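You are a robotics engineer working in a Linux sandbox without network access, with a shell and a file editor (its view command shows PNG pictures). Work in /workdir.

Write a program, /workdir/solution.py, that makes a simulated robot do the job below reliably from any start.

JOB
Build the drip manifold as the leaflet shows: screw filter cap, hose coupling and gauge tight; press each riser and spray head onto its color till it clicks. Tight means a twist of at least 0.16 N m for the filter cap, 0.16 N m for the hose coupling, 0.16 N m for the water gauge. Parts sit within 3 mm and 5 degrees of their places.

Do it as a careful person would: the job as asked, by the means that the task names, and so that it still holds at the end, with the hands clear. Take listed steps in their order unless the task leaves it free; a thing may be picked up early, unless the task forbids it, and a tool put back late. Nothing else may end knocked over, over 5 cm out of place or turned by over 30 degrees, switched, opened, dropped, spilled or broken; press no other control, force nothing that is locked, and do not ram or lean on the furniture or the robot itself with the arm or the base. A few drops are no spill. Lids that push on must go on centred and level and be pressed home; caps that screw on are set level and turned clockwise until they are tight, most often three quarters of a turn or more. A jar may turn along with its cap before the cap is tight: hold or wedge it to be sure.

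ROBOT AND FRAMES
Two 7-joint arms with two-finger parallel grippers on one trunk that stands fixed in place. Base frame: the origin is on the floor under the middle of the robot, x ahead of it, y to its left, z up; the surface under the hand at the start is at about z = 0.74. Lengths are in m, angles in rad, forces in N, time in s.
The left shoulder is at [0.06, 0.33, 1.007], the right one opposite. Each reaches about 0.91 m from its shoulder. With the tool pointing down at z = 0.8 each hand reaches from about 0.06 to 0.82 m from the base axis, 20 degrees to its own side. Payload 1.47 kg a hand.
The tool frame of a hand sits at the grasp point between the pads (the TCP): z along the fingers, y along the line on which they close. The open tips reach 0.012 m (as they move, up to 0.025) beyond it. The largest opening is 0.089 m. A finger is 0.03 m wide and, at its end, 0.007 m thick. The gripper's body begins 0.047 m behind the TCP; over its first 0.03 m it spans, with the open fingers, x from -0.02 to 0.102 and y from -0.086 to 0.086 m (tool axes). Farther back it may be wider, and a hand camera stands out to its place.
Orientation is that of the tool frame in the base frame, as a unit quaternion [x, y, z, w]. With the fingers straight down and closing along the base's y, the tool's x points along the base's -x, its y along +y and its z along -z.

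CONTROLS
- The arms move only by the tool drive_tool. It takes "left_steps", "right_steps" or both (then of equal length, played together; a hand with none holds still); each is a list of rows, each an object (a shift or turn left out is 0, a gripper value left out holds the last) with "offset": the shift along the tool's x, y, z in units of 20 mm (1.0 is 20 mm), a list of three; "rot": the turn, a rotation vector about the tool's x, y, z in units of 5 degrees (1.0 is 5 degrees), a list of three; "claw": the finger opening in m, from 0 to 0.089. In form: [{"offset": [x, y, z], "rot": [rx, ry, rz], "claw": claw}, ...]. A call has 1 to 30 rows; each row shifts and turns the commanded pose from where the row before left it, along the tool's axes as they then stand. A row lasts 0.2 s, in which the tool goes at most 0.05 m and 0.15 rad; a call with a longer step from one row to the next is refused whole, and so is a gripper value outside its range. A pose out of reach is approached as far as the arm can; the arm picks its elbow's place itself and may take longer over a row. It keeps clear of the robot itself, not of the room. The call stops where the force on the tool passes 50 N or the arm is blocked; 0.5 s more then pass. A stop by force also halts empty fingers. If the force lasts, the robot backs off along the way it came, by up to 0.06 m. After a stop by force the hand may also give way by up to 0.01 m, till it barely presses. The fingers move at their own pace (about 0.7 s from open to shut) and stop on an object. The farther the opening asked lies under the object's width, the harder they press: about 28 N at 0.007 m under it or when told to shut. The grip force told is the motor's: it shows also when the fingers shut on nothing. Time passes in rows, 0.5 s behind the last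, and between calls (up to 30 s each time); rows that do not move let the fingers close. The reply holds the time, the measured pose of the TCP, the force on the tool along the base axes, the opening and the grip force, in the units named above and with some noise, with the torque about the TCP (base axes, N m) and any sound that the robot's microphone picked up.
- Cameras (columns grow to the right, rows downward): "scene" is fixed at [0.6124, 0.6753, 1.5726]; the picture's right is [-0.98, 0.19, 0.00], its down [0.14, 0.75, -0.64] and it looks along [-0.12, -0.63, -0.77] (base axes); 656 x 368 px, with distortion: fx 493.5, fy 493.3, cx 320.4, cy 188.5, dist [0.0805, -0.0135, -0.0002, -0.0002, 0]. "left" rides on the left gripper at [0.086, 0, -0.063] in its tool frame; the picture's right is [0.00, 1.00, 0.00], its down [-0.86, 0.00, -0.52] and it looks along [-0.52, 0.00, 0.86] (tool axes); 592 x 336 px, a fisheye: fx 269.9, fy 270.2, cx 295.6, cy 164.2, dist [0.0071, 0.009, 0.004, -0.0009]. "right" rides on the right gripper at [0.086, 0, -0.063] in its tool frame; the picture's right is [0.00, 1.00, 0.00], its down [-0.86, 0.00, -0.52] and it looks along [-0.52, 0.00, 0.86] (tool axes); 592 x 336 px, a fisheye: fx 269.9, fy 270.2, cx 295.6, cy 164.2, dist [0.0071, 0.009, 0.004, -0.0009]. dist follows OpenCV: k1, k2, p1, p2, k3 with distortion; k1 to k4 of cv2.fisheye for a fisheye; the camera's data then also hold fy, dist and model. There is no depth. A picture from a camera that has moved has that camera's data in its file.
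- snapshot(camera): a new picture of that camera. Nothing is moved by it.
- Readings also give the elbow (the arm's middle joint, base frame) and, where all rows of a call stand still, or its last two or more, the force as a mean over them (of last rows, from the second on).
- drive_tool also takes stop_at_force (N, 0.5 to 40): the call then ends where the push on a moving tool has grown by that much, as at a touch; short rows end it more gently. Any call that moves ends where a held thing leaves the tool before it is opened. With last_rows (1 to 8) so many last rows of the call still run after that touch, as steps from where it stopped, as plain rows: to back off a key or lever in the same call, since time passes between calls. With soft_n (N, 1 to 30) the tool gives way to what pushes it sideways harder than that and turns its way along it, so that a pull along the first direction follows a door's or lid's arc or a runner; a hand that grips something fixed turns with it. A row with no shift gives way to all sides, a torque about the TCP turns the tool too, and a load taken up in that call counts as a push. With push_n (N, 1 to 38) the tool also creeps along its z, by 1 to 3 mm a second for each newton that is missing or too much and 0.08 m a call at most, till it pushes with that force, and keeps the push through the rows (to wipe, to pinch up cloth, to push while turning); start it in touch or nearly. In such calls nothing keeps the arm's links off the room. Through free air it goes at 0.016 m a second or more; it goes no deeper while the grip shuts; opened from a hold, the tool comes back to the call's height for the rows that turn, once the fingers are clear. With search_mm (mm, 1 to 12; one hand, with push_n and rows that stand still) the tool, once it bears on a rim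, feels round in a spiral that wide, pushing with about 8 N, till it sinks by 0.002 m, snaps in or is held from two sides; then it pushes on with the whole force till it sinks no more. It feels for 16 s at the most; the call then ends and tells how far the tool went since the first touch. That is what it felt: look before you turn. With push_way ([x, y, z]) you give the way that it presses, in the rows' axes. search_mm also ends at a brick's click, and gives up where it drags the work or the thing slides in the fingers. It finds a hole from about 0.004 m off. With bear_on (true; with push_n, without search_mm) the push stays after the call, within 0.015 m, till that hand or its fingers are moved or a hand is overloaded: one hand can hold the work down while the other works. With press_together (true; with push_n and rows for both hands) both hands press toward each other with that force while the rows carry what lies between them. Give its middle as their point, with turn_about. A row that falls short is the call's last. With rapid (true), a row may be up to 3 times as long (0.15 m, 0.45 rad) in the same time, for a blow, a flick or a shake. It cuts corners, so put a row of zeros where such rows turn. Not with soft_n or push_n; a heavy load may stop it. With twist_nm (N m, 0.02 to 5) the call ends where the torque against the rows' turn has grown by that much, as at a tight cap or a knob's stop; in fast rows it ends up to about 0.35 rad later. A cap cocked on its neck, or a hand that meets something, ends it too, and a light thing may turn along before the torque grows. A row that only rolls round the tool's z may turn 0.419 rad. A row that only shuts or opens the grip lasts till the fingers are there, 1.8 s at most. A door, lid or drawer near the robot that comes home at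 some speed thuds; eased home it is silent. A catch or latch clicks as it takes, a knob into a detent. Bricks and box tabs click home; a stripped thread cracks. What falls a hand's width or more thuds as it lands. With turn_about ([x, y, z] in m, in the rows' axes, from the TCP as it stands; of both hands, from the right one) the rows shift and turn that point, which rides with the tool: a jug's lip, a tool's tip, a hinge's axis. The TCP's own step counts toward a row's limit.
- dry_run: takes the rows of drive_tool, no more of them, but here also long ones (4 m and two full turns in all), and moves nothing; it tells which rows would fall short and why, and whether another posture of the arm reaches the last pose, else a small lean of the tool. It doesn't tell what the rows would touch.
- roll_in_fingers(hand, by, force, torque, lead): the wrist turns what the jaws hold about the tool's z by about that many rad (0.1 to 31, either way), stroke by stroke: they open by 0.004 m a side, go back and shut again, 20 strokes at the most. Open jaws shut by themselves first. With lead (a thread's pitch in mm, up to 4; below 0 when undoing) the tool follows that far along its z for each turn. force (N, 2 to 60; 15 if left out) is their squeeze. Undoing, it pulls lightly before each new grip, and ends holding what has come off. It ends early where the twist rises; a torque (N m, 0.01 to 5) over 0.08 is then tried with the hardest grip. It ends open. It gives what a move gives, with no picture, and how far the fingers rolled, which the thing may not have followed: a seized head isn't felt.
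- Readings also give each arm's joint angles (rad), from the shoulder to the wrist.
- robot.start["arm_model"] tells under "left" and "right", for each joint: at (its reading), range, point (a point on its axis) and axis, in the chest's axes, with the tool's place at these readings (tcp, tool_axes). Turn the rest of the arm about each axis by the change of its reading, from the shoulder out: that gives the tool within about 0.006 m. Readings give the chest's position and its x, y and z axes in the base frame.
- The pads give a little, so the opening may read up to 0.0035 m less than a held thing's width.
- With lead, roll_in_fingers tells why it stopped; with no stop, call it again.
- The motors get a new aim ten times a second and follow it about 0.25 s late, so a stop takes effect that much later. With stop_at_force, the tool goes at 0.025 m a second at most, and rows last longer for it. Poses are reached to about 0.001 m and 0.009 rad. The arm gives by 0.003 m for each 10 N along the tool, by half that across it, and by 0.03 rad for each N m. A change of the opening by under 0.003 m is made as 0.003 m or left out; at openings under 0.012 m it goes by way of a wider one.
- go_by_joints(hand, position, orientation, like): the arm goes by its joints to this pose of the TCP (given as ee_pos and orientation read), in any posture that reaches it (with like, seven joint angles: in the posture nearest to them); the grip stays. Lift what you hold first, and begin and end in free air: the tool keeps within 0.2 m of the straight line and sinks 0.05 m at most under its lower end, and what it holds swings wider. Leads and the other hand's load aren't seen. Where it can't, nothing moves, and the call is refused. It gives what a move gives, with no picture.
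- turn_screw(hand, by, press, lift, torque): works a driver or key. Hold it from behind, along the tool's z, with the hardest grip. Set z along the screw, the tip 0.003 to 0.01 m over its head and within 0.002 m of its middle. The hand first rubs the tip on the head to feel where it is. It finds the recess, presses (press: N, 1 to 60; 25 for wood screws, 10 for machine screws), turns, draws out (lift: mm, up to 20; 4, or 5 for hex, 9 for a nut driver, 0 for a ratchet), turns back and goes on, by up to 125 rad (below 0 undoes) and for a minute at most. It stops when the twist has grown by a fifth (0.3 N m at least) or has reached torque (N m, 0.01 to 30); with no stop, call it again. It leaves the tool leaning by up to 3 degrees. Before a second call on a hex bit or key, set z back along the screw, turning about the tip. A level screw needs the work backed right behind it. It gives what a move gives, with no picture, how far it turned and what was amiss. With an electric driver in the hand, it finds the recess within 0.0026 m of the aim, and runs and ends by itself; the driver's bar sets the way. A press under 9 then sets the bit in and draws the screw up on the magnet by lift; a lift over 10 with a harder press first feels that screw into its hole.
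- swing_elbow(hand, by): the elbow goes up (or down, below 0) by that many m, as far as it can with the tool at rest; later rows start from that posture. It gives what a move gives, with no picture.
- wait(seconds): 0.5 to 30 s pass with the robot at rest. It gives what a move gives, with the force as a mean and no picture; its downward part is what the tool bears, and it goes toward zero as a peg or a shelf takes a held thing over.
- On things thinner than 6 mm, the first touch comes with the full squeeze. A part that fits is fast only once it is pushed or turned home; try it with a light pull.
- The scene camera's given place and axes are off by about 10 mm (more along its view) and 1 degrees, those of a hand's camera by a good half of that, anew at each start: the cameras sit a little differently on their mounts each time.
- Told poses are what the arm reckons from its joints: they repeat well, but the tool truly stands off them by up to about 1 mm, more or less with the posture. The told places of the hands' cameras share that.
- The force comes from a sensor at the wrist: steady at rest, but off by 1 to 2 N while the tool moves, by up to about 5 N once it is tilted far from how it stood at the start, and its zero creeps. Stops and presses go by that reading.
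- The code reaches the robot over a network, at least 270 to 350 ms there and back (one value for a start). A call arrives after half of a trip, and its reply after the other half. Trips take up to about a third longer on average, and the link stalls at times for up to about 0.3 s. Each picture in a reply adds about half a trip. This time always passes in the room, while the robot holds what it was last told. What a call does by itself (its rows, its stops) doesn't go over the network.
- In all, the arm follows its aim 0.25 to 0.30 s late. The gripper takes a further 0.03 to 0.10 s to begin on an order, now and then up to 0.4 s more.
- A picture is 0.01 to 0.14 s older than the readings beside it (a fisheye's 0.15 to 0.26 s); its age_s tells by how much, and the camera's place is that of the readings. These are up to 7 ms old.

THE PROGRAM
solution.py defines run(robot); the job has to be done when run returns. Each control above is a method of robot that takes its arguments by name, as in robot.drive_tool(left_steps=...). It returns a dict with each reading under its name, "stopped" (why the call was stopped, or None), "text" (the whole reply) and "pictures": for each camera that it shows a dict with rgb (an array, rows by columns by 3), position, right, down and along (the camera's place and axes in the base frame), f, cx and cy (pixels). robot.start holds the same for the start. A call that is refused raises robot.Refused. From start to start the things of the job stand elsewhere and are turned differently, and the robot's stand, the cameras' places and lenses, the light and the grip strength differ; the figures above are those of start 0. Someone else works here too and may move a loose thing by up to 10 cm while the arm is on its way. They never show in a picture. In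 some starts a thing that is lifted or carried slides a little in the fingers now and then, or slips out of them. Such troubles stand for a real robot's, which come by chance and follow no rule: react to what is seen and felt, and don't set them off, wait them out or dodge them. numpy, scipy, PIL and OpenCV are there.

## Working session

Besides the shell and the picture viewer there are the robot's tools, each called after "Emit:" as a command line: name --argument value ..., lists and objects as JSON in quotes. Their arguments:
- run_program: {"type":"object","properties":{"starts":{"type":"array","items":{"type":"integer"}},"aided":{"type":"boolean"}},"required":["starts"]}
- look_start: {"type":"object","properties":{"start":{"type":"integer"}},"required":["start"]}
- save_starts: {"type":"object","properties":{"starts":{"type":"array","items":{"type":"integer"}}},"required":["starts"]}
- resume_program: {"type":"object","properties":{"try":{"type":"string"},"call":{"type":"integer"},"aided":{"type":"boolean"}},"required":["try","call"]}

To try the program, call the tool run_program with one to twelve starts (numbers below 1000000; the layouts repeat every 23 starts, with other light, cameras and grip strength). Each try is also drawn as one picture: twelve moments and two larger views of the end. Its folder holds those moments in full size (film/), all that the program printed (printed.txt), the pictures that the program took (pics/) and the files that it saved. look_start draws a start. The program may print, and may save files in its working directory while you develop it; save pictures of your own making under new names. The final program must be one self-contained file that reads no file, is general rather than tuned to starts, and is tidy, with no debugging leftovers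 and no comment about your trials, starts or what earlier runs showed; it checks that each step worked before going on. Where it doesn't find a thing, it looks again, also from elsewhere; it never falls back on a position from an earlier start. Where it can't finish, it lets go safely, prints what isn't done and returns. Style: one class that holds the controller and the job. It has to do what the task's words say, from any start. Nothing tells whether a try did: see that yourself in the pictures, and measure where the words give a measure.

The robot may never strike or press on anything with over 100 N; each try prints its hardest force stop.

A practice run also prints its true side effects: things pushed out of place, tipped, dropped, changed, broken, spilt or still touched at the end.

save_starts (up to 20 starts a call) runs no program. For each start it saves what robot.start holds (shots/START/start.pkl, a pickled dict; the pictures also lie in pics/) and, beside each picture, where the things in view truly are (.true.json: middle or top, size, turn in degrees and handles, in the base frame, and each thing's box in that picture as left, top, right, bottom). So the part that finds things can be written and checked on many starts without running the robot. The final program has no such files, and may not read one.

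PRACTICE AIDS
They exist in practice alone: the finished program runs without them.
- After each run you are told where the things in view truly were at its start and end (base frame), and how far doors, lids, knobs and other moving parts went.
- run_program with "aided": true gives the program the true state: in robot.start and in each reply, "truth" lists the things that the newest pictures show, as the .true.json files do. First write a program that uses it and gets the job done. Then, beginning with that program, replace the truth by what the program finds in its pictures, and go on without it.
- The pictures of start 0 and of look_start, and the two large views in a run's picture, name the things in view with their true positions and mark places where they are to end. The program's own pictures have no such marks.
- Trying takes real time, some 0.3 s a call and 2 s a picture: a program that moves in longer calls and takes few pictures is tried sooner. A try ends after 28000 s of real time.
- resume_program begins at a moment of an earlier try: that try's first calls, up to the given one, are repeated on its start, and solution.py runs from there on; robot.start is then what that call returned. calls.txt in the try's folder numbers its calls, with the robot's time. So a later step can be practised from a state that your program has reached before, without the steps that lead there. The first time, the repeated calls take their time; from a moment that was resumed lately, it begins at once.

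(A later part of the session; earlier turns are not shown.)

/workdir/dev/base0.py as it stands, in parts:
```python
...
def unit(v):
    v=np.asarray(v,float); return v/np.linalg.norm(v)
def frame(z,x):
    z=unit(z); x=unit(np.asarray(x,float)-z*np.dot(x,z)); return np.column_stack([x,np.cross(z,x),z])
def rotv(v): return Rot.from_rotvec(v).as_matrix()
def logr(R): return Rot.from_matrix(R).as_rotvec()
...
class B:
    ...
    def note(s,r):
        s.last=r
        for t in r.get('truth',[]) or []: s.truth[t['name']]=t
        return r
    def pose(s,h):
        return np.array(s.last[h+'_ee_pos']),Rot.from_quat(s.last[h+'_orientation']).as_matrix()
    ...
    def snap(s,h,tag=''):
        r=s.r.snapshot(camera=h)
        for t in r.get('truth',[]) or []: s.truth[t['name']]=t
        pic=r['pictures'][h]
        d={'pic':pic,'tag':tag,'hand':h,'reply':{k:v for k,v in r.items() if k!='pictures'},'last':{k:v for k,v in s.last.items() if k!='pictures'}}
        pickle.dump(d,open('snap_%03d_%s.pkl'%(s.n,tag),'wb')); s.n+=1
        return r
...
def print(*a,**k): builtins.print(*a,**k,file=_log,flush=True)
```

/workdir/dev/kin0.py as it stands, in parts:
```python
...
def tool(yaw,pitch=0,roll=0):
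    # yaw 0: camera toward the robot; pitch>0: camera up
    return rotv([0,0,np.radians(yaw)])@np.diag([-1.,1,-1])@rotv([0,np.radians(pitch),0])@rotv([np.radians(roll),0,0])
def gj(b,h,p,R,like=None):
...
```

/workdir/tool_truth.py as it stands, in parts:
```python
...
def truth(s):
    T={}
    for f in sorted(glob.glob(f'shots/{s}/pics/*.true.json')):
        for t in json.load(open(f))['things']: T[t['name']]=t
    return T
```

View /workdir/v/a.png

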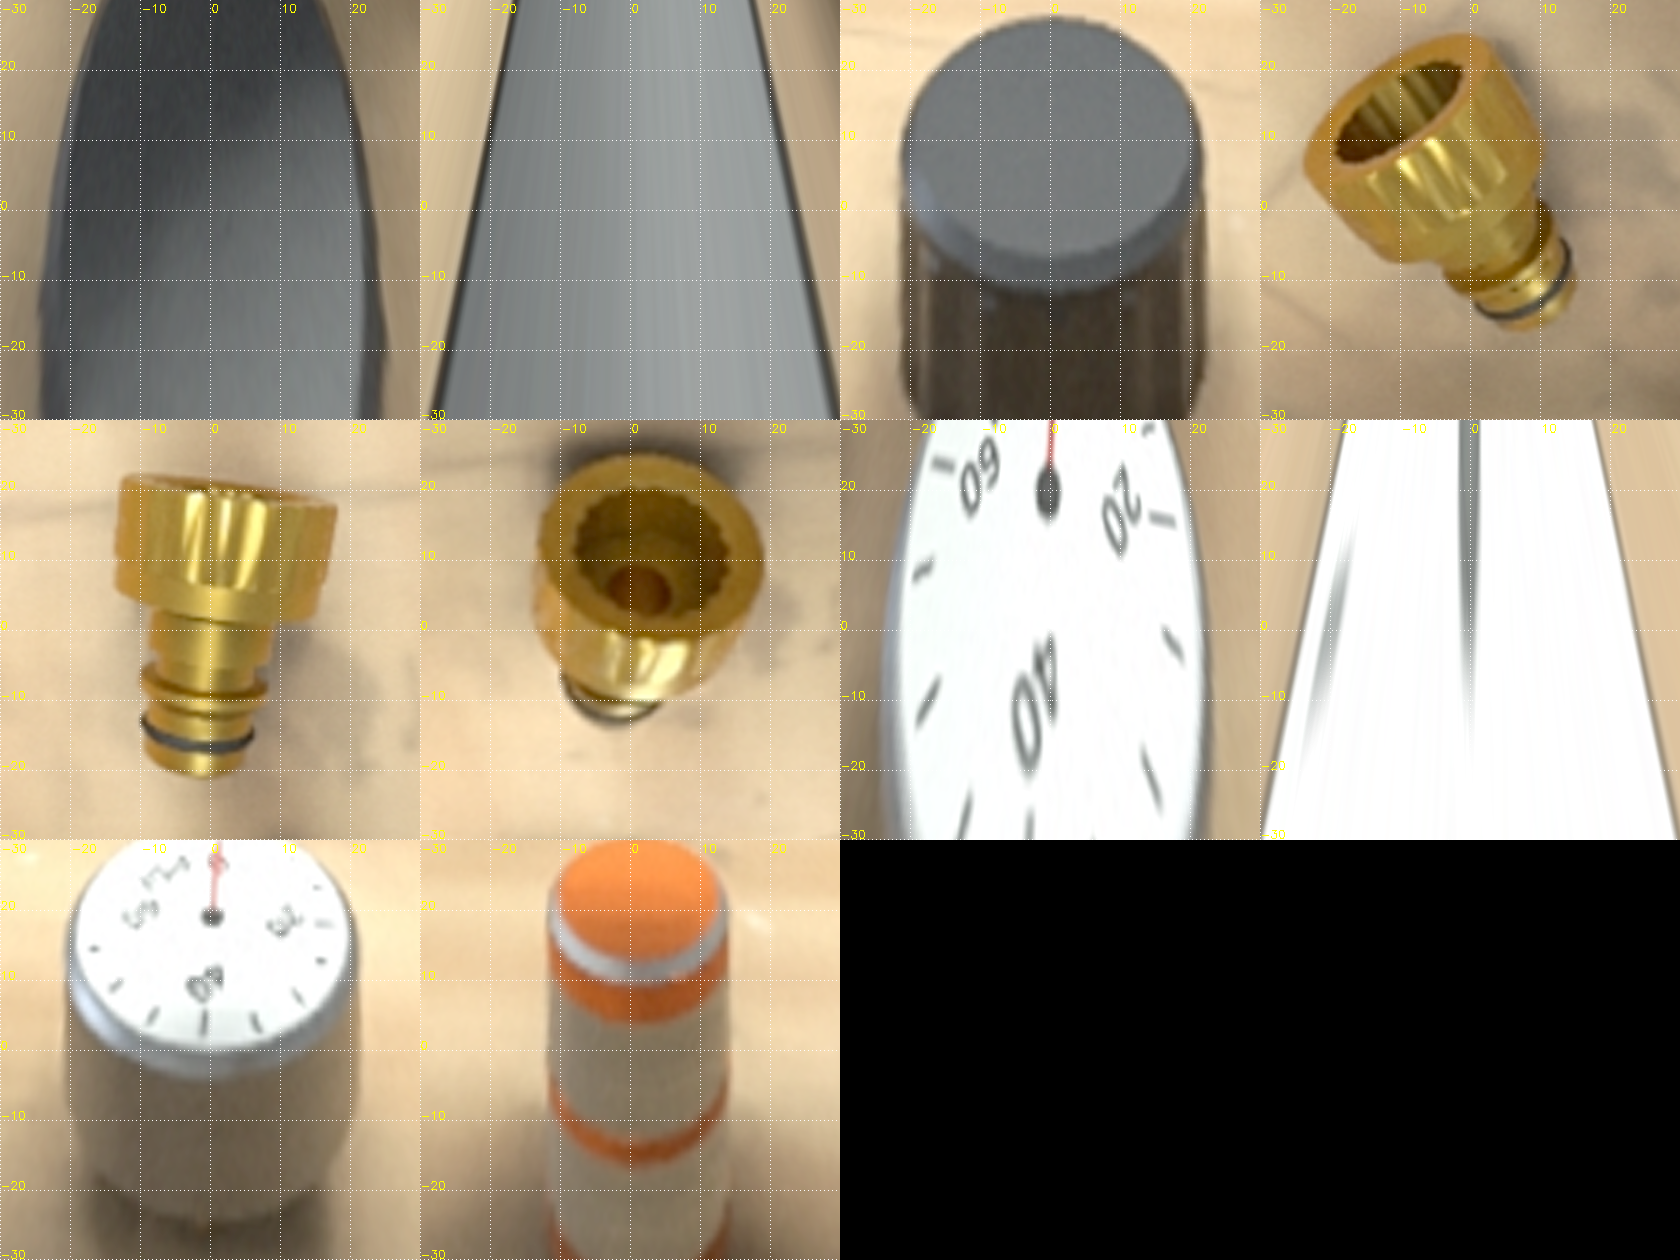

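View /workdir/v/b.png

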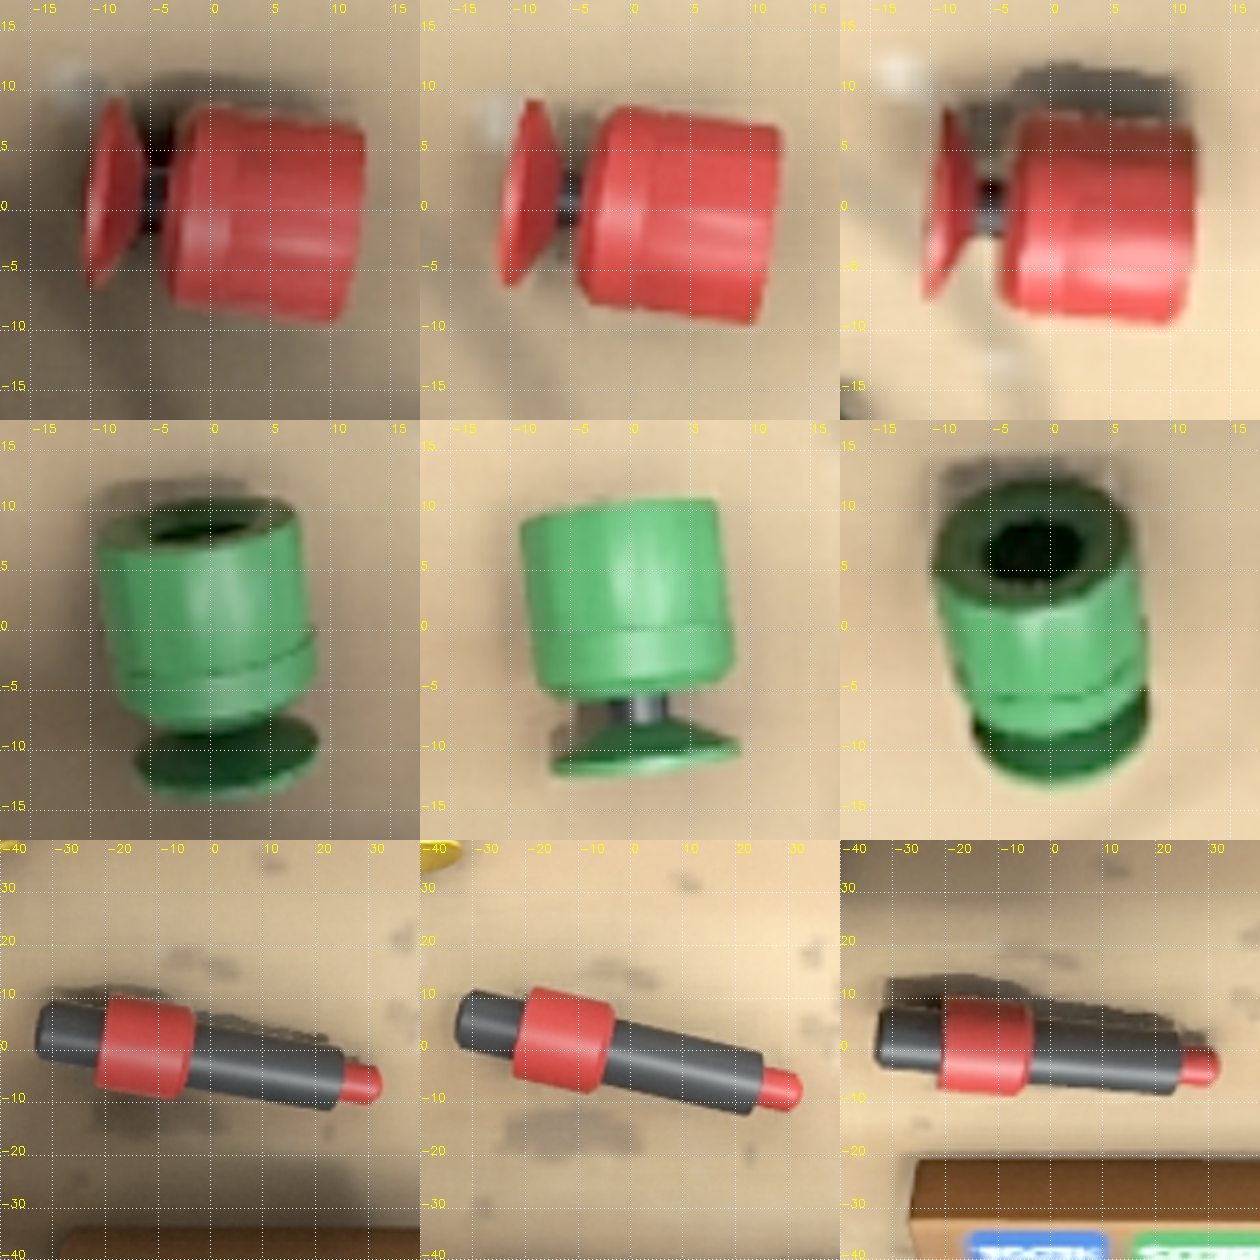

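```bash
cd /workdir
cat > dev/exp0.py <<'E'
class X(B):
    def __init__(s,robot):
        B.__init__(s,robot); s.aim={h:s.pose(h) for h in ('left','right')}
        m=s.truth.get('drip manifold')
    def W(s,x,y,z):
        m=s.truth['drip manifold']; M=rotv([0,0,np.radians(m['yaw'])]); return np.array([*m['centre'][:2],0.74])+M@np.array([x,y,z])/1000
    def say(s,h,tag,r):
        p,R=s.pose(h); q,Q=s.aim[h]
        extra=[l for l in r['text'].split('\n') if not l.startswith(('left','right','chest','time'))]
        print(tag,h,'t',r['time'],np.round((p-[0,0,.74])*1000,1),'e',np.round((p-q)*1000,1),np.round(np.degrees(logr(R@Q.T)),1),'F',r[h+'_wrist_force'],'T',r[h+'_torque'],'w',r[h+'_width'],r[h+'_grasp_force'],'j7',r[h+'_joint angles'][6],extra or '')
    def go(s,h,p,R=None,step=0.04,ang=0.13,claw=None,tag='go',**kw):
        p0,R0=s.aim[h]; R=R0 if R is None else R; p=np.array(p,float)
        rows=s.rows(p0,R0,p,R,step,ang,claw); s.aim[h]=(p,R)
        for i in range(0,len(rows),30):
            r=s.note(s.r.drive_tool(**{h+'_steps':rows[i:i+30]},**kw))
            if r['stopped']: break
        s.say(h,tag,r)
        if r['stopped'] or 'push_n' in kw: s.aim[h]=s.pose(h)
        return r
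    def by(s,h,d,**kw): return s.go(h,s.aim[h][0]+np.array(d)/1000,**kw)
    def claw(s,h,w):
        r=s.note(s.r.drive_tool(**{h+'_steps':[{'claw':w}]})); s.say(h,'claw',r); return r
    def call(s,h,name,**kw):
        try: r=s.note(getattr(s.r,name)(**kw))
        except s.r.Refused as e: print('REFUSED',e); return
        s.say(h,name,r); s.aim[h]=s.pose(h); return r
    def push(s,h,n=3,**kw): return s.call(h,'drive_tool',**{h+'_steps':[{}]*n},**kw)
    def tell(s,*names):
        r=s.r.snapshot(camera='scene'); s.note({**s.last,'truth':r['truth']})
        for n in names: t=s.truth[n]; print('  TRUTH',n,t['centre'],t['yaw'],t['tilt'],t['foot_top_z'],{k:v for k,v in t.items() if k not in('name','centre','size','yaw','tilt','foot_top_z','box')})
E
cat dev/base0.py dev/kin0.py dev/exp0.py > solution.py; cat >> solution.py <<'E'
def run(robot):
    b=X(robot); W=b.W; h='left'; Z=np.array([0,0,1e-3])
    b.by('right',[-100,-200,50])
    def C(n): return np.array([*b.truth[n]['centre'][:2],0.74])
    # screen
    c=C('filter screen'); R=tool(30,0)
    b.go(h,c+Z*150,R,claw=0.045); b.go(h,c+Z*(46+25-12),step=0.02); b.claw(h,0.0); b.by(h,[0,0,100],step=0.02); b.snap(h,'screen')
    b.go(h,W(-85,-0,200)+[-.05,.1,0]); b.go(h,W(-85,0,80+59+8)); b.snap(h,'screen'); b.tell('filter screen')
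    b.by(h,[0,0,-55],step=0.004,stop_at_force=4,tag='insert'); b.snap(h,'screen'); b.tell('filter screen')
    b.claw(h,0.04); b.by(h,[0,0,60]); b.tell('filter screen','drip manifold'); b.snap(h,'screen')
    # cap
    c=C('filter cap'); R=tool(60,0)
    b.go(h,c+Z*180,R,claw=0.065); b.go(h,c+Z*(24+8),step=0.02); b.claw(h,0.0); b.by(h,[0,0,130],step=0.02); b.snap(h,'cap')
    b.go(h,W(-85,0,160)); b.go(h,W(-85,0,135)); b.snap(h,'cap'); b.tell('filter cap')
    b.by(h,[0,0,-40],step=0.003,stop_at_force=5,tag='seat'); b.snap(h,'cap'); b.tell('filter cap')
    for k in range(3):
        r=b.call(h,'roll_in_fingers',hand=h,by=6.0,force=30,torque=0.25,lead=3); b.tell('filter cap','drip manifold'); b.snap(h,'cap')
        if r['stopped']: break
    b.claw(h,0.065); b.by(h,[0,0,60]); b.tell('filter cap','drip manifold'); b.snap(h,'cap')
    # gauge
    c=C('water gauge'); R=tool(60,0)
    b.go(h,c+Z*180,R,claw=0.065); b.go(h,c+Z*(24+22),step=0.02); b.claw(h,0.0); b.by(h,[0,0,130],step=0.02); b.snap(h,'gauge')
    b.go(h,W(-15,0,190)); b.go(h,W(-15,0,64+46+6)); b.snap(h,'gauge'); b.tell('water gauge')
    b.by(h,[0,0,-30],step=0.003,stop_at_force=5,tag='seat'); b.snap(h,'gauge'); b.tell('water gauge')
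    for k in range(3):
        r=b.call(h,'roll_in_fingers',hand=h,by=6.0,force=30,torque=0.25,lead=2); b.tell('water gauge','drip manifold'); b.snap(h,'gauge')
        if r['stopped']: break
    b.claw(h,0.06); b.by(h,[0,0,60]); b.tell('water gauge','drip manifold'); b.snap(h,'gauge')
E
```

```text
(no output)
```

Emit:
run_program --starts '[13]' --aided true

```text
start 13: the program ran to its end; ended at 257 s after 67 calls; force stops 0; side effects: none; picture: runs/007_start13/film.png
truly, at the start (base frame, m): drip manifold middle [0.605, 0.001, 0.78], turned -90.0 degrees; filter screen middle [0.764, 0.319, 0.763], turned -133.0 degrees; filter cap middle [0.46, 0.218, 0.754], turned 80.0 degrees; hose coupling middle [0.612, 0.294, 0.753], turned 72.0 degrees; water gauge middle [0.637, 0.386, 0.759], turned 133.0 degrees; red riser middle [0.517, -0.145, 0.748], turned 145.0 degrees; red spray head middle [0.439, 0.036, 0.748], turned -99.0 degrees; yellow riser middle [0.623, -0.26, 0.787], turned -85.0 degrees; yellow spray head middle [0.47, -0.189, 0.748], turned 15.0 degrees; green riser middle [0.462, -0.275, 0.795], turned -85.0 degrees; green spray head middle [0.482, 0.01, 0.748], turned 5.0 degrees; blue riser middle [0.569, -0.265, 0.802], turned -85.0 degrees; blue spray head middle [0.806, -0.278, 0.748], turned -143.0 degrees; gauge block middle [0.505, 0.12, 0.748], turned -90.0 degrees; riser block middle [0.542, -0.268, 0.749], turned -85.0 degrees; manifold leaflet middle [0.794, -0.027, 0.873], turned -90.0 degrees
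truly, at the end (base frame, m): drip manifold middle [0.605, 0.002, 0.78], turned -90.0 degrees; filter cap middle [0.604, 0.087, 0.826], turned 125.0 degrees; hose coupling middle [0.612, 0.294, 0.753], turned 72.0 degrees; water gauge middle [0.605, 0.017, 0.815], turned -174.0 degrees; red riser middle [0.517, -0.145, 0.748], turned 145.0 degrees; red spray head middle [0.439, 0.036, 0.748], turned -99.0 degrees; yellow riser middle [0.623, -0.26, 0.787], turned -85.0 degrees; yellow spray head middle [0.47, -0.189, 0.748], turned 15.0 degrees; green riser middle [0.462, -0.275, 0.795], turned -85.0 degrees; green spray head middle [0.482, 0.01, 0.748], turned 5.0 degrees; blue riser middle [0.569, -0.265, 0.802], turned -85.0 degrees; blue spray head middle [0.806, -0.278, 0.748], turned -143.0 degrees; manifold leaflet middle [0.794, -0.027, 0.873], turned -90.0 degrees; gauge block middle [0.505, 0.12, 0.748], turned -90.0 degrees; riser block middle [0.542, -0.268, 0.749], turned -85.0 degrees
```

```bash
cd /workdir; cat runs/007*/log.txt | grep -v '^go' | cut -c1-420
```

```text
claw left t 9.9 [764.7 318.9  59. ] e [ 0.7 -0.1  0. ] [-0.2 -0.2 -0.1] F [-0.1, 0.0, 0.0] T [0.0, -0.01, 0.01] w 0.026 28.0 j7 -2.745 
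  TRUTH filter screen [0.604, 0.085, 0.851] -133.0 0 [0.828, 0.874] {}
insert left t 21.8 [605.9  85.3 105. ] e [ 0.9 -0.7 13. ] [-0.1 -0.  -0.1] F [-0.1, 0.1, 0.3] T [0.03, 0.0, 0.01] w 0.026 27.9 j7 -2.368 ["stopped in row 13 (left hand): the force on the tool changed by as much as was asked; the commanded pose now lies on the row's line, as far along as the tool got"]
  TRUTH filter screen [0.606, 0.085, 0.809] -133.0 0 [0.786, 0.832] {}
claw left t 24.4 [606.   85.3 105. ] e [0.1 0.  0. ] [0. 0. 0.] F [0.0, -0.1, 0.0] T [0.02, -0.01, 0.01] w 0.0395 0.0 j7 -2.368 
  TRUTH filter screen [0.606, 0.085, 0.809] -133.0 0 [0.786, 0.832] {}
  TRUTH drip manifold [0.605, 0.001, 0.78] -90.0 0 [0.74, 0.82] {}
claw left t 33.5 [459.  218.1  31.7] e [-1.   0.1 -0.3] [-0.1 -0.1 -0.1] F [0.1, 0.1, -0.1] T [-0.01, 0.01, 0.01] w 0.0431 27.6 j7 -2.004 
  TRUTH filter cap [0.605, 0.086, 0.858] 79.0 0 [0.844, 0.872] {}
seat left t 45.5 [604.5  85.7 109.7] e [-0.5 -0.3 14.7] [-0.1 -0.1 -0.1] F [-0.3, 0.1, 0.5] T [0.0, -0.01, 0.02] w 0.0431 27.5 j7 -1.859 ["stopped in row 11 (left hand): the force on the tool changed by as much as was asked; the commanded pose now lies on the row's line, as far along as the tool got"]
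  TRUTH filter cap [0.605, 0.086, 0.832] 79.0 0 [0.818, 0.846] {}
roll_in_fingers left t 75.6 [604.6  86.  107.6] e [ 0.1  0.3 -2.1] [ 0.3 -0.2 16.1] F [-0.1, -0.2, 0.0] T [0.02, -0.02, 0.01] w 0.0641 0.0 j7 -1.403 ['fingers rolled: 6.004', 'strokes: 3']
  TRUTH filter cap [0.605, 0.086, 0.83] 95.0 0 [0.816, 0.844] {}
  TRUTH drip manifold [0.605, 0.001, 0.78] -90.0 0 [0.74, 0.82] {}
roll_in_fingers left t 106.2 [604.7  86.1 106.2] e [ 0.1  0.1 -1.4] [-0.2 -0.2 16.1] F [0.0, -0.3, -0.2] T [0.05, 0.0, 0.01] w 0.0641 0.1 j7 -1.072 ['fingers rolled: 6.004', 'strokes: 4']
  TRUTH filter cap [0.605, 0.086, 0.828] 110.0 0 [0.814, 0.842] {}
  TRUTH drip manifold [0.605, 0.001, 0.78] -90.0 0 [0.74, 0.82] {}
roll_in_fingers left t 136.7 [603.9  86.7 105.5] e [-0.8  0.6 -0.7] [-0.1 -0.7 15.9] F [0.2, -0.2, -0.2] T [0.03, 0.03, 0.0] w 0.0641 0.2 j7 -0.768 ['fingers rolled: 6.004', 'strokes: 4']
  TRUTH filter cap [0.605, 0.086, 0.826] 125.0 0 [0.812, 0.84] {}
  TRUTH drip manifold [0.605, 0.001, 0.78] -90.0 0 [0.74, 0.82] {}
claw left t 139.0 [603.9  86.7 105.4] e [ 0.   0.  -0.1] [0. 0. 0.] F [0.2, -0.3, -0.1] T [0.04, 0.02, 0.0] w 0.0641 0.0 j7 -0.768 
  TRUTH filter cap [0.605, 0.086, 0.826] 125.0 0 [0.812, 0.84] {}
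  TRUTH drip manifold [0.605, 0.001, 0.78] -90.0 0 [0.74, 0.82] {}
claw left t 148.4 [638.4 386.3  47.3] e [1.4 0.3 1.3] [ 0.  -0.3 -0.3] F [0.2, -0.3, -0.2] T [0.01, 0.01, 0.01] w 0.042 27.6 j7 -2.124 
  TRUTH water gauge [0.604, 0.016, 0.826] 137.0 1 [0.807, 0.845] {}
seat left t 158.7 [604.7  16.6 108.5] e [-0.3  0.6 22.5] [ 0.  -0.3 -0.3] F [0.1, 0.3, 0.2] T [-0.01, 0.01, 0.02] w 0.0412 26.6 j7 -1.445 ["stopped in row 5 (left hand): the force on the tool changed by as much as was asked; the commanded pose now lies on the row's line, as far along as the tool got"]
  TRUTH water gauge [0.605, 0.016, 0.819] 137.0 0 [0.8, 0.838] {}
roll_in_fingers left t 188.5 [604.2  16.2 108.1] e [-0.5 -0.4 -0.4] [ 0.3 -0.9 15.6] F [0.0, -0.1, -0.1] T [0.02, -0.01, 0.0] w 0.0613 0.0 j7 -1.159 ['fingers rolled: 6.004', 'strokes: 3']
  TRUTH water gauge [0.605, 0.016, 0.817] 153.0 0 [0.798, 0.836] {}
  TRUTH drip manifold [0.605, 0.001, 0.78] -90.0 0 [0.74, 0.82] {}
roll_in_fingers left t 220.0 [604.1  16.1 107. ] e [-0.1 -0.1 -1.1] [-0.4  0.  16.4] F [-0.2, -0.3, 0.0] T [0.05, -0.04, 0.02] w 0.0613 0.1 j7 -0.885 ['fingers rolled: 6.004', 'strokes: 4']
  TRUTH water gauge [0.605, 0.017, 0.816] 170.0 0 [0.797, 0.835] {}
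  TRUTH drip manifold [0.605, 0.002, 0.78] -90.0 0 [0.74, 0.82] {}
roll_in_fingers left t 251.9 [604.3  16.3 106. ] e [ 0.2  0.2 -1. ] [-0.2  0.2 16. ] F [-0.5, -0.2, 0.1] T [0.02, -0.08, 0.01] w 0.0613 0.0 j7 -0.623 ['fingers rolled: 6.004', 'strokes: 4']
  TRUTH water gauge [0.605, 0.017, 0.815] -174.0 0 [0.796, 0.834] {}
  TRUTH drip manifold [0.605, 0.002, 0.78] -90.0 0 [0.74, 0.82] {}
claw left t 254.1 [604.3  16.3 106. ] e [0. 0. 0.] [0. 0. 0.] F [-0.5, -0.2, 0.1] T [0.02, -0.08, 0.01] w 0.0613 0.2 j7 -0.623 
  TRUTH water gauge [0.605, 0.017, 0.815] -174.0 0 [0.796, 0.834] {}
  TRUTH drip manifold [0.605, 0.002, 0.78] -90.0 0 [0.74, 0.82] {}
```

```bash
cd /workdir; cat dev/base0.py dev/kin0.py dev/exp0.py > solution.py; cat >> solution.py <<'E'
def run(robot):
    b=X(robot); h='left'; Z=np.array([0,0,1e-3]); b.tell('drip manifold'); W=b.W
    def turn(a,lead,ang,**kw):
        p,R=b.aim[h]; return b.go(h,p-Z*lead*a/6.283,R@rotv([0,0,a]),ang=ang,tag='turn%.2f'%a,**kw)
    def spin(a,ang,**kw):
        p,R=b.aim[h]; n=int(np.ceil(abs(a)/ang)); rows=[{'rot':[0,0,a/n/np.radians(5)]}]*n
        r=b.note(robot.drive_tool(left_steps=rows,**kw)); b.aim[h]=(p,R@rotv([0,0,a])); b.say(h,'spin%.2f'%a,r)
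        if r['stopped']: b.aim[h]=b.pose(h)
        return r
    for name,x,z,lead,w in (('water gauge',-15,104,1.3,0.052),('filter cap',-85,102,2,0.054)):
        c=np.array([*b.truth[name]['centre'][:2],0.74])
        b.go(h,c+Z*170,claw=w); spin(-(2.7-b.last['left_joint angles'][6]),0.41); b.go(h,c+Z*z)
        for k in range(6):
            b.claw(h,0.0)
            r=spin(5.2,0.3,twist_nm=0.08)
            b.tell(name)
            if r['stopped']: break
            b.claw(h,w); spin(-5.2,0.41); b.by(h,[0,0,-lead*5.2/6.28])
        for k in range(14):
            r=spin(0.06,0.03)
            if abs(r['left_torque'][2])>0.33: break
        b.tell(name,'drip manifold'); b.claw(h,w); b.tell(name); b.by(h,[0,0,70])
E
```

```text
(no output)
```

Emit:
resume_program --try "runs/007_start13" --call 67 --aided true

```text
start 13: the program ran to its end; ended at 338 s after 48 calls; force stops 0; side effects: none; picture: runs/008_start13/film.png
truly, at the start (base frame, m): drip manifold middle [0.605, 0.001, 0.78], turned -90.0 degrees; filter screen middle [0.764, 0.319, 0.763], turned -133.0 degrees; filter cap middle [0.46, 0.218, 0.754], turned 80.0 degrees; hose coupling middle [0.612, 0.294, 0.753], turned 72.0 degrees; water gauge middle [0.637, 0.386, 0.759], turned 133.0 degrees; red riser middle [0.517, -0.145, 0.748], turned 145.0 degrees; red spray head middle [0.439, 0.036, 0.748], turned -99.0 degrees; yellow riser middle [0.623, -0.26, 0.787], turned -85.0 degrees; yellow spray head middle [0.47, -0.189, 0.748], turned 15.0 degrees; green riser middle [0.462, -0.275, 0.795], turned -85.0 degrees; green spray head middle [0.482, 0.01, 0.748], turned 5.0 degrees; blue riser middle [0.569, -0.265, 0.802], turned -85.0 degrees; blue spray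 head middle [0.806, -0.278, 0.748], turned -143.0 degrees; gauge block middle [0.505, 0.12, 0.748], turned -90.0 degrees; riser block middle [0.542, -0.268, 0.749], turned -85.0 degrees; manifold leaflet middle [0.794, -0.027, 0.873], turned -90.0 degrees
truly, at the end (base frame, m): drip manifold middle [0.606, 0.003, 0.78], turned -91.0 degrees; filter cap middle [0.606, 0.088, 0.824], turned 78.0 degrees; hose coupling middle [0.612, 0.294, 0.753], turned 72.0 degrees; water gauge middle [0.606, 0.018, 0.813], turned 137.0 degrees; red riser middle [0.517, -0.145, 0.748], turned 145.0 degrees; red spray head middle [0.439, 0.036, 0.748], turned -99.0 degrees; yellow riser middle [0.623, -0.26, 0.787], turned -85.0 degrees; yellow spray head middle [0.47, -0.189, 0.748], turned 15.0 degrees; green riser middle [0.462, -0.275, 0.795], turned -85.0 degrees; green spray head middle [0.482, 0.01, 0.748], turned 5.0 degrees; blue riser middle [0.569, -0.265, 0.802], turned -85.0 degrees; blue spray head middle [0.806, -0.278, 0.748], turned -143.0 degrees; gauge block middle [0.505, 0.12, 0.748], turned -90.0 degrees; manifold leaflet middle [0.794, -0.027, 0.873], turned -90.0 degrees; riser block middle [0.542, -0.268, 0.749], turned -85.0 degrees; motor capacitor middle [0.645, 0.46, 0.766], turned -90.0 degrees
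```

```bash
cd /workdir; cat runs/008*/log.txt | grep -v '^go' | sed 's/the commanded pose now lies.*//; s/ left t / /' | cut -c1-260
```

```text
  TRUTH drip manifold [0.605, 0.002, 0.78] -90.0 0 [0.74, 0.82] {}
spin-3.34 261.7 [604.9  16.  170.2] e [-0.1 -1.   0.2] [-0.   0.1  0.5] F [-0.5, -0.2, 0.0] T [0.03, -0.07, 0.01] w 0.0524 0.1 j7 2.515 
claw 264.4 [603.9  16.4 103.9] e [-1.1 -0.6 -0.1] [0.  0.2 0.1] F [-3.1, -0.4, 0.6] T [0.03, -0.09, 0.02] w 0.042 27.5 j7 2.494 
spin5.20 272.2 [605.3  17.3 103.1] e [ 0.3  0.3 -0.9] [-0.5 -0.3 -0.1] F [1.1, 0.1, -0.2] T [-0.25, -0.19, 0.03] w 0.042 27.4 j7 -2.309 
  TRUTH water gauge [0.606, 0.018, 0.814] -112.0 0 [0.795, 0.833] {}
claw 274.1 [605.3  17.1 104.4] e [0.3 0.1 0.4] [-0.1 -0.   0.1] F [-0.5, -0.4, 0.0] T [0.05, -0.07, 0.03] w 0.0521 0.0 j7 -2.307 
spin-5.20 277.8 [605.5  17.2 104.2] e [0.5 0.2 0.2] [ 0.1 -0.1  0.2] F [-0.3, -0.4, 0.1] T [0.05, -0.05, 0.02] w 0.0521 0.0 j7 2.491 
claw 280.8 [605.2  17.2 103.3] e [0.2 0.2 0.4] [ 0.  -0.1  0.1] F [2.3, -0.3, -0.1] T [0.03, -0.02, -0.01] w 0.0417 27.6 j7 2.487 
spin5.20 283.5 [604.7  17.3 103. ] e [-0.3  0.3  0.1] [   2.5    0.6 -148.6] F [0.1, 0.7, 0.0] T [0.01, -0.03, -0.06] w 0.0417 27.5 j7 1.091 ['stopped in row 6 (left hand): the torque grew by the amount asked; the commanded pose is now the measured one']
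  TRUTH water gauge [0.606, 0.018, 0.813] 161.0 0 [0.794, 0.832] {}
spin0.06 285.4 [604.7  17.3 103. ] e [0. 0. 0.] [-0.3 -0.1  0.3] F [-0.2, -0.5, 0.0] T [0.05, -0.05, 0.15] w 0.0417 27.1 j7 1.042 
spin0.06 286.7 [604.7  17.4 103. ] e [0.  0.1 0. ] [-0.3  0.1  0.6] F [-0.2, -0.4, 0.0] T [0.06, -0.05, 0.18] w 0.0417 27.4 j7 0.988 
spin0.06 288.0 [604.7  17.4 103. ] e [0.  0.1 0. ] [-0.4  0.1  0.5] F [-0.2, -0.6, -0.2] T [0.07, -0.04, 0.21] w 0.0417 27.6 j7 0.93 
spin0.06 289.4 [604.7  17.4 103. ] e [0.  0.1 0. ] [-0.5  0.   0.8] F [-0.4, -0.6, 0.0] T [0.03, -0.05, 0.25] w 0.0417 27.7 j7 0.878 
spin0.06 290.7 [604.7  17.4 103. ] e [0.  0.1 0. ] [-0.4 -0.   0.7] F [-1.5, 0.0, -0.1] T [-0.16, -0.15, 0.3] w 0.0417 27.3 j7 0.82 
spin0.06 292.1 [604.7  17.5 103. ] e [0.  0.2 0. ] [-0.5  0.1  0.5] F [-1.5, 0.0, 0.0] T [-0.18, -0.13, 0.32] w 0.0417 27.6 j7 0.761 
spin0.06 293.5 [604.8  17.5 102.9] e [ 0.1  0.2 -0.1] [-0.5  0.1  0.6] F [-0.9, 0.5, -0.1] T [-0.19, -0.08, 0.29] w 0.0417 27.7 j7 0.707 
spin0.06 294.8 [604.9  17.4 103. ] e [0.2 0.1 0. ] [-0.2  0.1  1.4] F [-0.5, -0.6, -0.2] T [0.0, -0.04, 0.73] w 0.0417 27.3 j7 0.668 
  TRUTH water gauge [0.606, 0.018, 0.813] 137.0 0 [0.794, 0.832] {}
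  TRUTH drip manifold [0.606, 0.003, 0.78] -90.0 0 [0.74, 0.82] {}
claw 296.8 [604.9  17.4 103. ] e [0.2 0.1 0. ] [-0.2  0.2 -0.1] F [-0.2, -0.4, -0.2] T [0.04, -0.03, 0.03] w 0.0515 0.0 j7 0.642 
  TRUTH water gauge [0.606, 0.018, 0.813] 137.0 0 [0.794, 0.832] {}
spin-2.17 302.3 [605.9  88.  170. ] e [-0.1  0.   0. ] [-0.2 -0.1  0.2] F [0.1, -0.9, 0.0] T [0.12, 0.01, 0.03] w 0.0549 0.1 j7 2.597 
claw 305.6 [606.1  87.5 102.2] e [ 0.1 -0.5  0.2] [-0.3  0.1 -0. ] F [-0.2, -0.8, -0.1] T [0.07, 0.0, 0.04] w 0.0437 28.0 j7 2.573 
spin5.20 311.5 [606.   87.8 100.9] e [ 0.  -0.2 -1.1] [-0.2  0.1  0.2] F [0.4, -1.7, 0.0] T [0.06, -0.02, 0.02] w 0.0437 27.8 j7 -2.229 
  TRUTH filter cap [0.607, 0.088, 0.825] -173.0 0 [0.811, 0.839] {}
claw 314.2 [606.2  87.6 102. ] e [ 0.2 -0.4  0. ] [-0.2  0.1  0.2] F [0.0, -0.5, 0.0] T [0.07, -0.01, 0.02] w 0.0535 0.2 j7 -2.231 
spin-5.20 317.9 [606.7  88.1 102.1] e [0.7 0.1 0.1] [-0.2 -0.1  0.5] F [0.1, -0.4, -0.1] T [0.03, 0.01, 0.03] w 0.0535 0.0 j7 2.569 
claw 321.2 [606.1  88.  100.1] e [ 0.1  0.  -0.2] [-0.2  0.   0.3] F [0.0, -0.8, 0.1] T [0.08, 0.02, 0.03] w 0.044 27.6 j7 2.566 
spin5.20 323.8 [606.   87.8  99.6] e [ 0.  -0.2 -0.7] [   3.4    0.3 -149.2] F [0.5, -0.2, 0.1] T [0.06, -0.02, -0.11] w 0.044 27.8 j7 1.157 ['stopped in row 7 (left hand): the torque grew by the amount asked; the commanded pose is now the measured one']
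  TRUTH filter cap [0.607, 0.088, 0.824] 99.0 0 [0.81, 0.838] {}
spin0.06 325.7 [606.   87.8  99.6] e [0. 0. 0.] [-0.3 -0.1  0.2] F [-0.2, -1.3, 0.1] T [0.11, -0.02, 0.19] w 0.044 27.9 j7 1.107 
spin0.06 327.2 [606.   87.9  99.6] e [0.  0.1 0. ] [-0.3 -0.1  0.4] F [0.6, -1.2, 0.1] T [0.1, -0.05, 0.22] w 0.044 27.9 j7 1.052 
spin0.06 328.5 [606.1  87.9  99.6] e [0.1 0.1 0. ] [-0.3 -0.1  0.5] F [0.1, -0.5, 0.2] T [0.02, -0.03, 0.25] w 0.044 28.1 j7 0.995 
spin0.06 329.8 [606.1  87.9  99.5] e [ 0.1  0.1 -0.1] [-0.4  0.   0.5] F [-1.1, -0.4, 0.3] T [-0.18, -0.12, 0.3] w 0.044 27.9 j7 0.939 
spin0.06 331.1 [606.   87.9  99.5] e [ 0.   0.1 -0.1] [-0.3 -0.3  0.5] F [-0.3, -0.5, 0.2] T [-0.16, -0.02, 0.33] w 0.044 27.3 j7 0.888 
spin0.06 332.4 [606.1  87.9  99.5] e [ 0.1  0.1 -0.1] [-0.4 -0.2  0.4] F [-0.9, -0.1, 0.3] T [-0.14, -0.1, 0.29] w 0.044 28.0 j7 0.829 
spin0.06 333.7 [606.9  88.1  99.8] e [0.9 0.3 0.2] [ 0.1 -0.1  1.1] F [1.9, -0.7, 0.1] T [0.12, -0.02, 0.6] w 0.044 27.6 j7 0.785 
  TRUTH filter cap [0.607, 0.088, 0.824] 78.0 0 [0.81, 0.838] {}
  TRUTH drip manifold [0.606, 0.003, 0.78] -91.0 0 [0.74, 0.82] {}
claw 335.7 [605.5  87.3  99.8] e [-0.5 -0.5  0.2] [ 0.1 -0.1 -0.1] F [0.2, -0.9, 0.3] T [0.11, 0.03, 0.02] w 0.054 0.0 j7 0.77 
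  TRUTH filter cap [0.606, 0.088, 0.824] 78.0 0 [0.81, 0.838] {}
```

```bash
cd /workdir
cat >> dev/exp0.py <<'E'
def tilted(o,a,n,phi,sc,D,reach=25.):
    phi=np.radians(phi); a=unit(a); n=unit(n-a*(a@n))
    z=-a*np.cos(phi)+n*np.sin(phi); x=-a*np.sin(phi)-n*np.cos(phi)
    corner=o+(a*sc+n*D)/1000
    return corner+(15*x-reach*z)/1000, frame(z,x)
def axis(az,tilt):
    az,tilt=np.radians([az,tilt]); return np.array([np.cos(az)*np.sin(tilt),np.sin(az)*np.sin(tilt),np.cos(tilt)])
E
cat dev/base0.py dev/kin0.py dev/exp0.py > solution.py; cat >> solution.py <<'E'
def run(robot):
    b=X(robot); W=b.W; h='right'; Z=np.array([0,0,1e-3]); UP=np.array([0,0,1.])
    b.by('left',[-100,200,50])
    def C(n): return np.array([*b.truth[n]['centre'][:2],0.74])
    def jump(p,R):
        if gj(b,h,p,R): b.aim[h]=(np.array(p),R)
    def stairs(name,n=12):
        for k in range(n):
            r=b.by(h,[0,0,-2],tag='stair')
            if 'click' in r['text'] or r[h+'_wrist_force'][2]>40: break
        b.tell(name,'drip manifold')
    # yellow riser upright
    c=C('yellow riser'); R=tool(0,0)
    b.go(h,c+Z*190,R,claw=0.03); b.go(h,c+Z*(25+50),step=0.02); b.claw(h,0.0); b.by(h,[0,0,100],step=0.02); b.snap(h,'yr')
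    b.go(h,W(76,0,175)); b.go(h,W(76,0,61.5+68+6)); b.snap(h,'yr'); b.tell('yellow riser')
    b.by(h,[0,0,-25],step=0.003,stop_at_force=3,tag='seat'); b.tell('yellow riser')
    stairs('yellow riser'); b.snap(h,'yr'); b.claw(h,0.03); b.by(h,[0,0,80]); b.tell('yellow riser')
    # red riser lying
    a=axis(77,95); o=np.array(b.truth['red riser']['centre'])-a*0.033
    p,R=tilted(o,a,-UP,45,45,5.0)
    b.go(h,[0.45,-0.15,1.0]); jump(p+Z*120,R); b.claw(h,0.03); b.go(h,p+Z*30); b.snap(h,'rr'); b.go(h,p,step=0.005,stop_at_force=4); b.claw(h,0); b.by(h,[0,0,180],step=0.02); b.snap(h,'rr'); b.tell('red riser')
    p,R=tilted(W(39,0,61.5+6),UP,np.array([1.,0,0]),45,45,5.0)
    jump(p+Z*90+[-.05,0,0],R); b.go(h,p+Z*90); b.go(h,p); b.snap(h,'rr'); b.tell('red riser')
    b.by(h,[0,0,-25],step=0.003,stop_at_force=3,tag='seat'); b.tell('red riser')
    stairs('red riser'); b.snap(h,'rr'); b.claw(h,0.03); b.by(h,[-60,0,60]); b.tell('red riser')
    # green head on yellow riser would be wrong colour: use red head on red riser
    a=axis(-99,90); o=np.array(b.truth['red spray head']['centre'])-a*0.0105; o[2]=0.7483
    p,R=tilted(o,a,-UP,45,8,6.5)
    b.go(h,[0.45,-0.1,1.0]); jump(p+Z*120,R); b.claw(h,0.034); b.go(h,p+Z*30); b.snap(h,'rh'); b.go(h,p,step=0.005,stop_at_force=4); b.claw(h,0); b.by(h,[0,0,180],step=0.02); b.snap(h,'rh'); b.tell('red spray head')
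    t=b.truth['red riser']; top=np.array([*t['centre'][:2],t['centre'][2]+0.033])
    p,R=tilted(top+Z*6,UP,np.array([1.,0,0]),45,8,6.5)
    jump(p+Z*70+[-.05,0,0],R); b.go(h,p+Z*70); b.go(h,p); b.snap(h,'rh'); b.tell('red spray head')
    b.by(h,[0,0,-20],step=0.003,stop_at_force=3,tag='seat'); b.tell('red spray head')
    stairs('red spray head',8); b.snap(h,'rh'); b.claw(h,0.03); b.by(h,[-60,0,60]); b.tell('red spray head');  b.snap(h,'rh')
E
```

```text
(no output)
```

Emit:
run_program --starts '[13]' --aided true

```text
start 13: the program ran to its end; ended at 131 s after 94 calls; force stops 0; side effects: none; picture: runs/009_start13/film.png
truly, at the start (base frame, m): drip manifold middle [0.605, 0.001, 0.78], turned -90.0 degrees; filter screen middle [0.764, 0.319, 0.763], turned -133.0 degrees; filter cap middle [0.46, 0.218, 0.754], turned 80.0 degrees; hose coupling middle [0.612, 0.294, 0.753], turned 72.0 degrees; water gauge middle [0.637, 0.386, 0.759], turned 133.0 degrees; red riser middle [0.517, -0.145, 0.748], turned 145.0 degrees; red spray head middle [0.439, 0.036, 0.748], turned -99.0 degrees; yellow riser middle [0.623, -0.26, 0.787], turned -85.0 degrees; yellow spray head middle [0.47, -0.189, 0.748], turned 15.0 degrees; green riser middle [0.462, -0.275, 0.795], turned -85.0 degrees; green spray head middle [0.482, 0.01, 0.748], turned 5.0 degrees; blue riser middle [0.569, -0.265, 0.802], turned -85.0 degrees; blue spray head middle [0.806, -0.278, 0.748], turned -143.0 degrees; gauge block middle [0.505, 0.12, 0.748], turned -90.0 degrees; riser block middle [0.542, -0.268, 0.749], turned -85.0 degrees; manifold leaflet middle [0.794, -0.027, 0.873], turned -90.0 degrees
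truly, at the end (base frame, m): drip manifold middle [0.605, 0.001, 0.78], turned -90.0 degrees; filter screen middle [0.764, 0.319, 0.763], turned -133.0 degrees; filter cap middle [0.46, 0.218, 0.754], turned 80.0 degrees; hose coupling middle [0.612, 0.294, 0.753], turned 72.0 degrees; water gauge middle [0.637, 0.386, 0.759], turned 133.0 degrees; red riser middle [0.605, -0.039, 0.823], turned 164.0 degrees; red spray head middle [0.605, -0.039, 0.862], turned -180.0 degrees; yellow riser middle [0.605, -0.076, 0.831], turned -76.0 degrees; yellow spray head middle [0.47, -0.189, 0.748], turned 15.0 degrees; green riser middle [0.461, -0.275, 0.795], turned -85.0 degrees; green spray head middle [0.482, 0.01, 0.748], turned 5.0 degrees; blue riser middle [0.569, -0.265, 0.803], turned -85.0 degrees; gauge block middle [0.505, 0.12, 0.748], turned -90.0 degrees; manifold leaflet middle [0.794, -0.027, 0.873], turned -90.0 degrees; riser block middle [0.542, -0.268, 0.749], turned -85.0 degrees; thumb nut middle [0.49, 0.463, 0.747], turned -90.0 degrees
```

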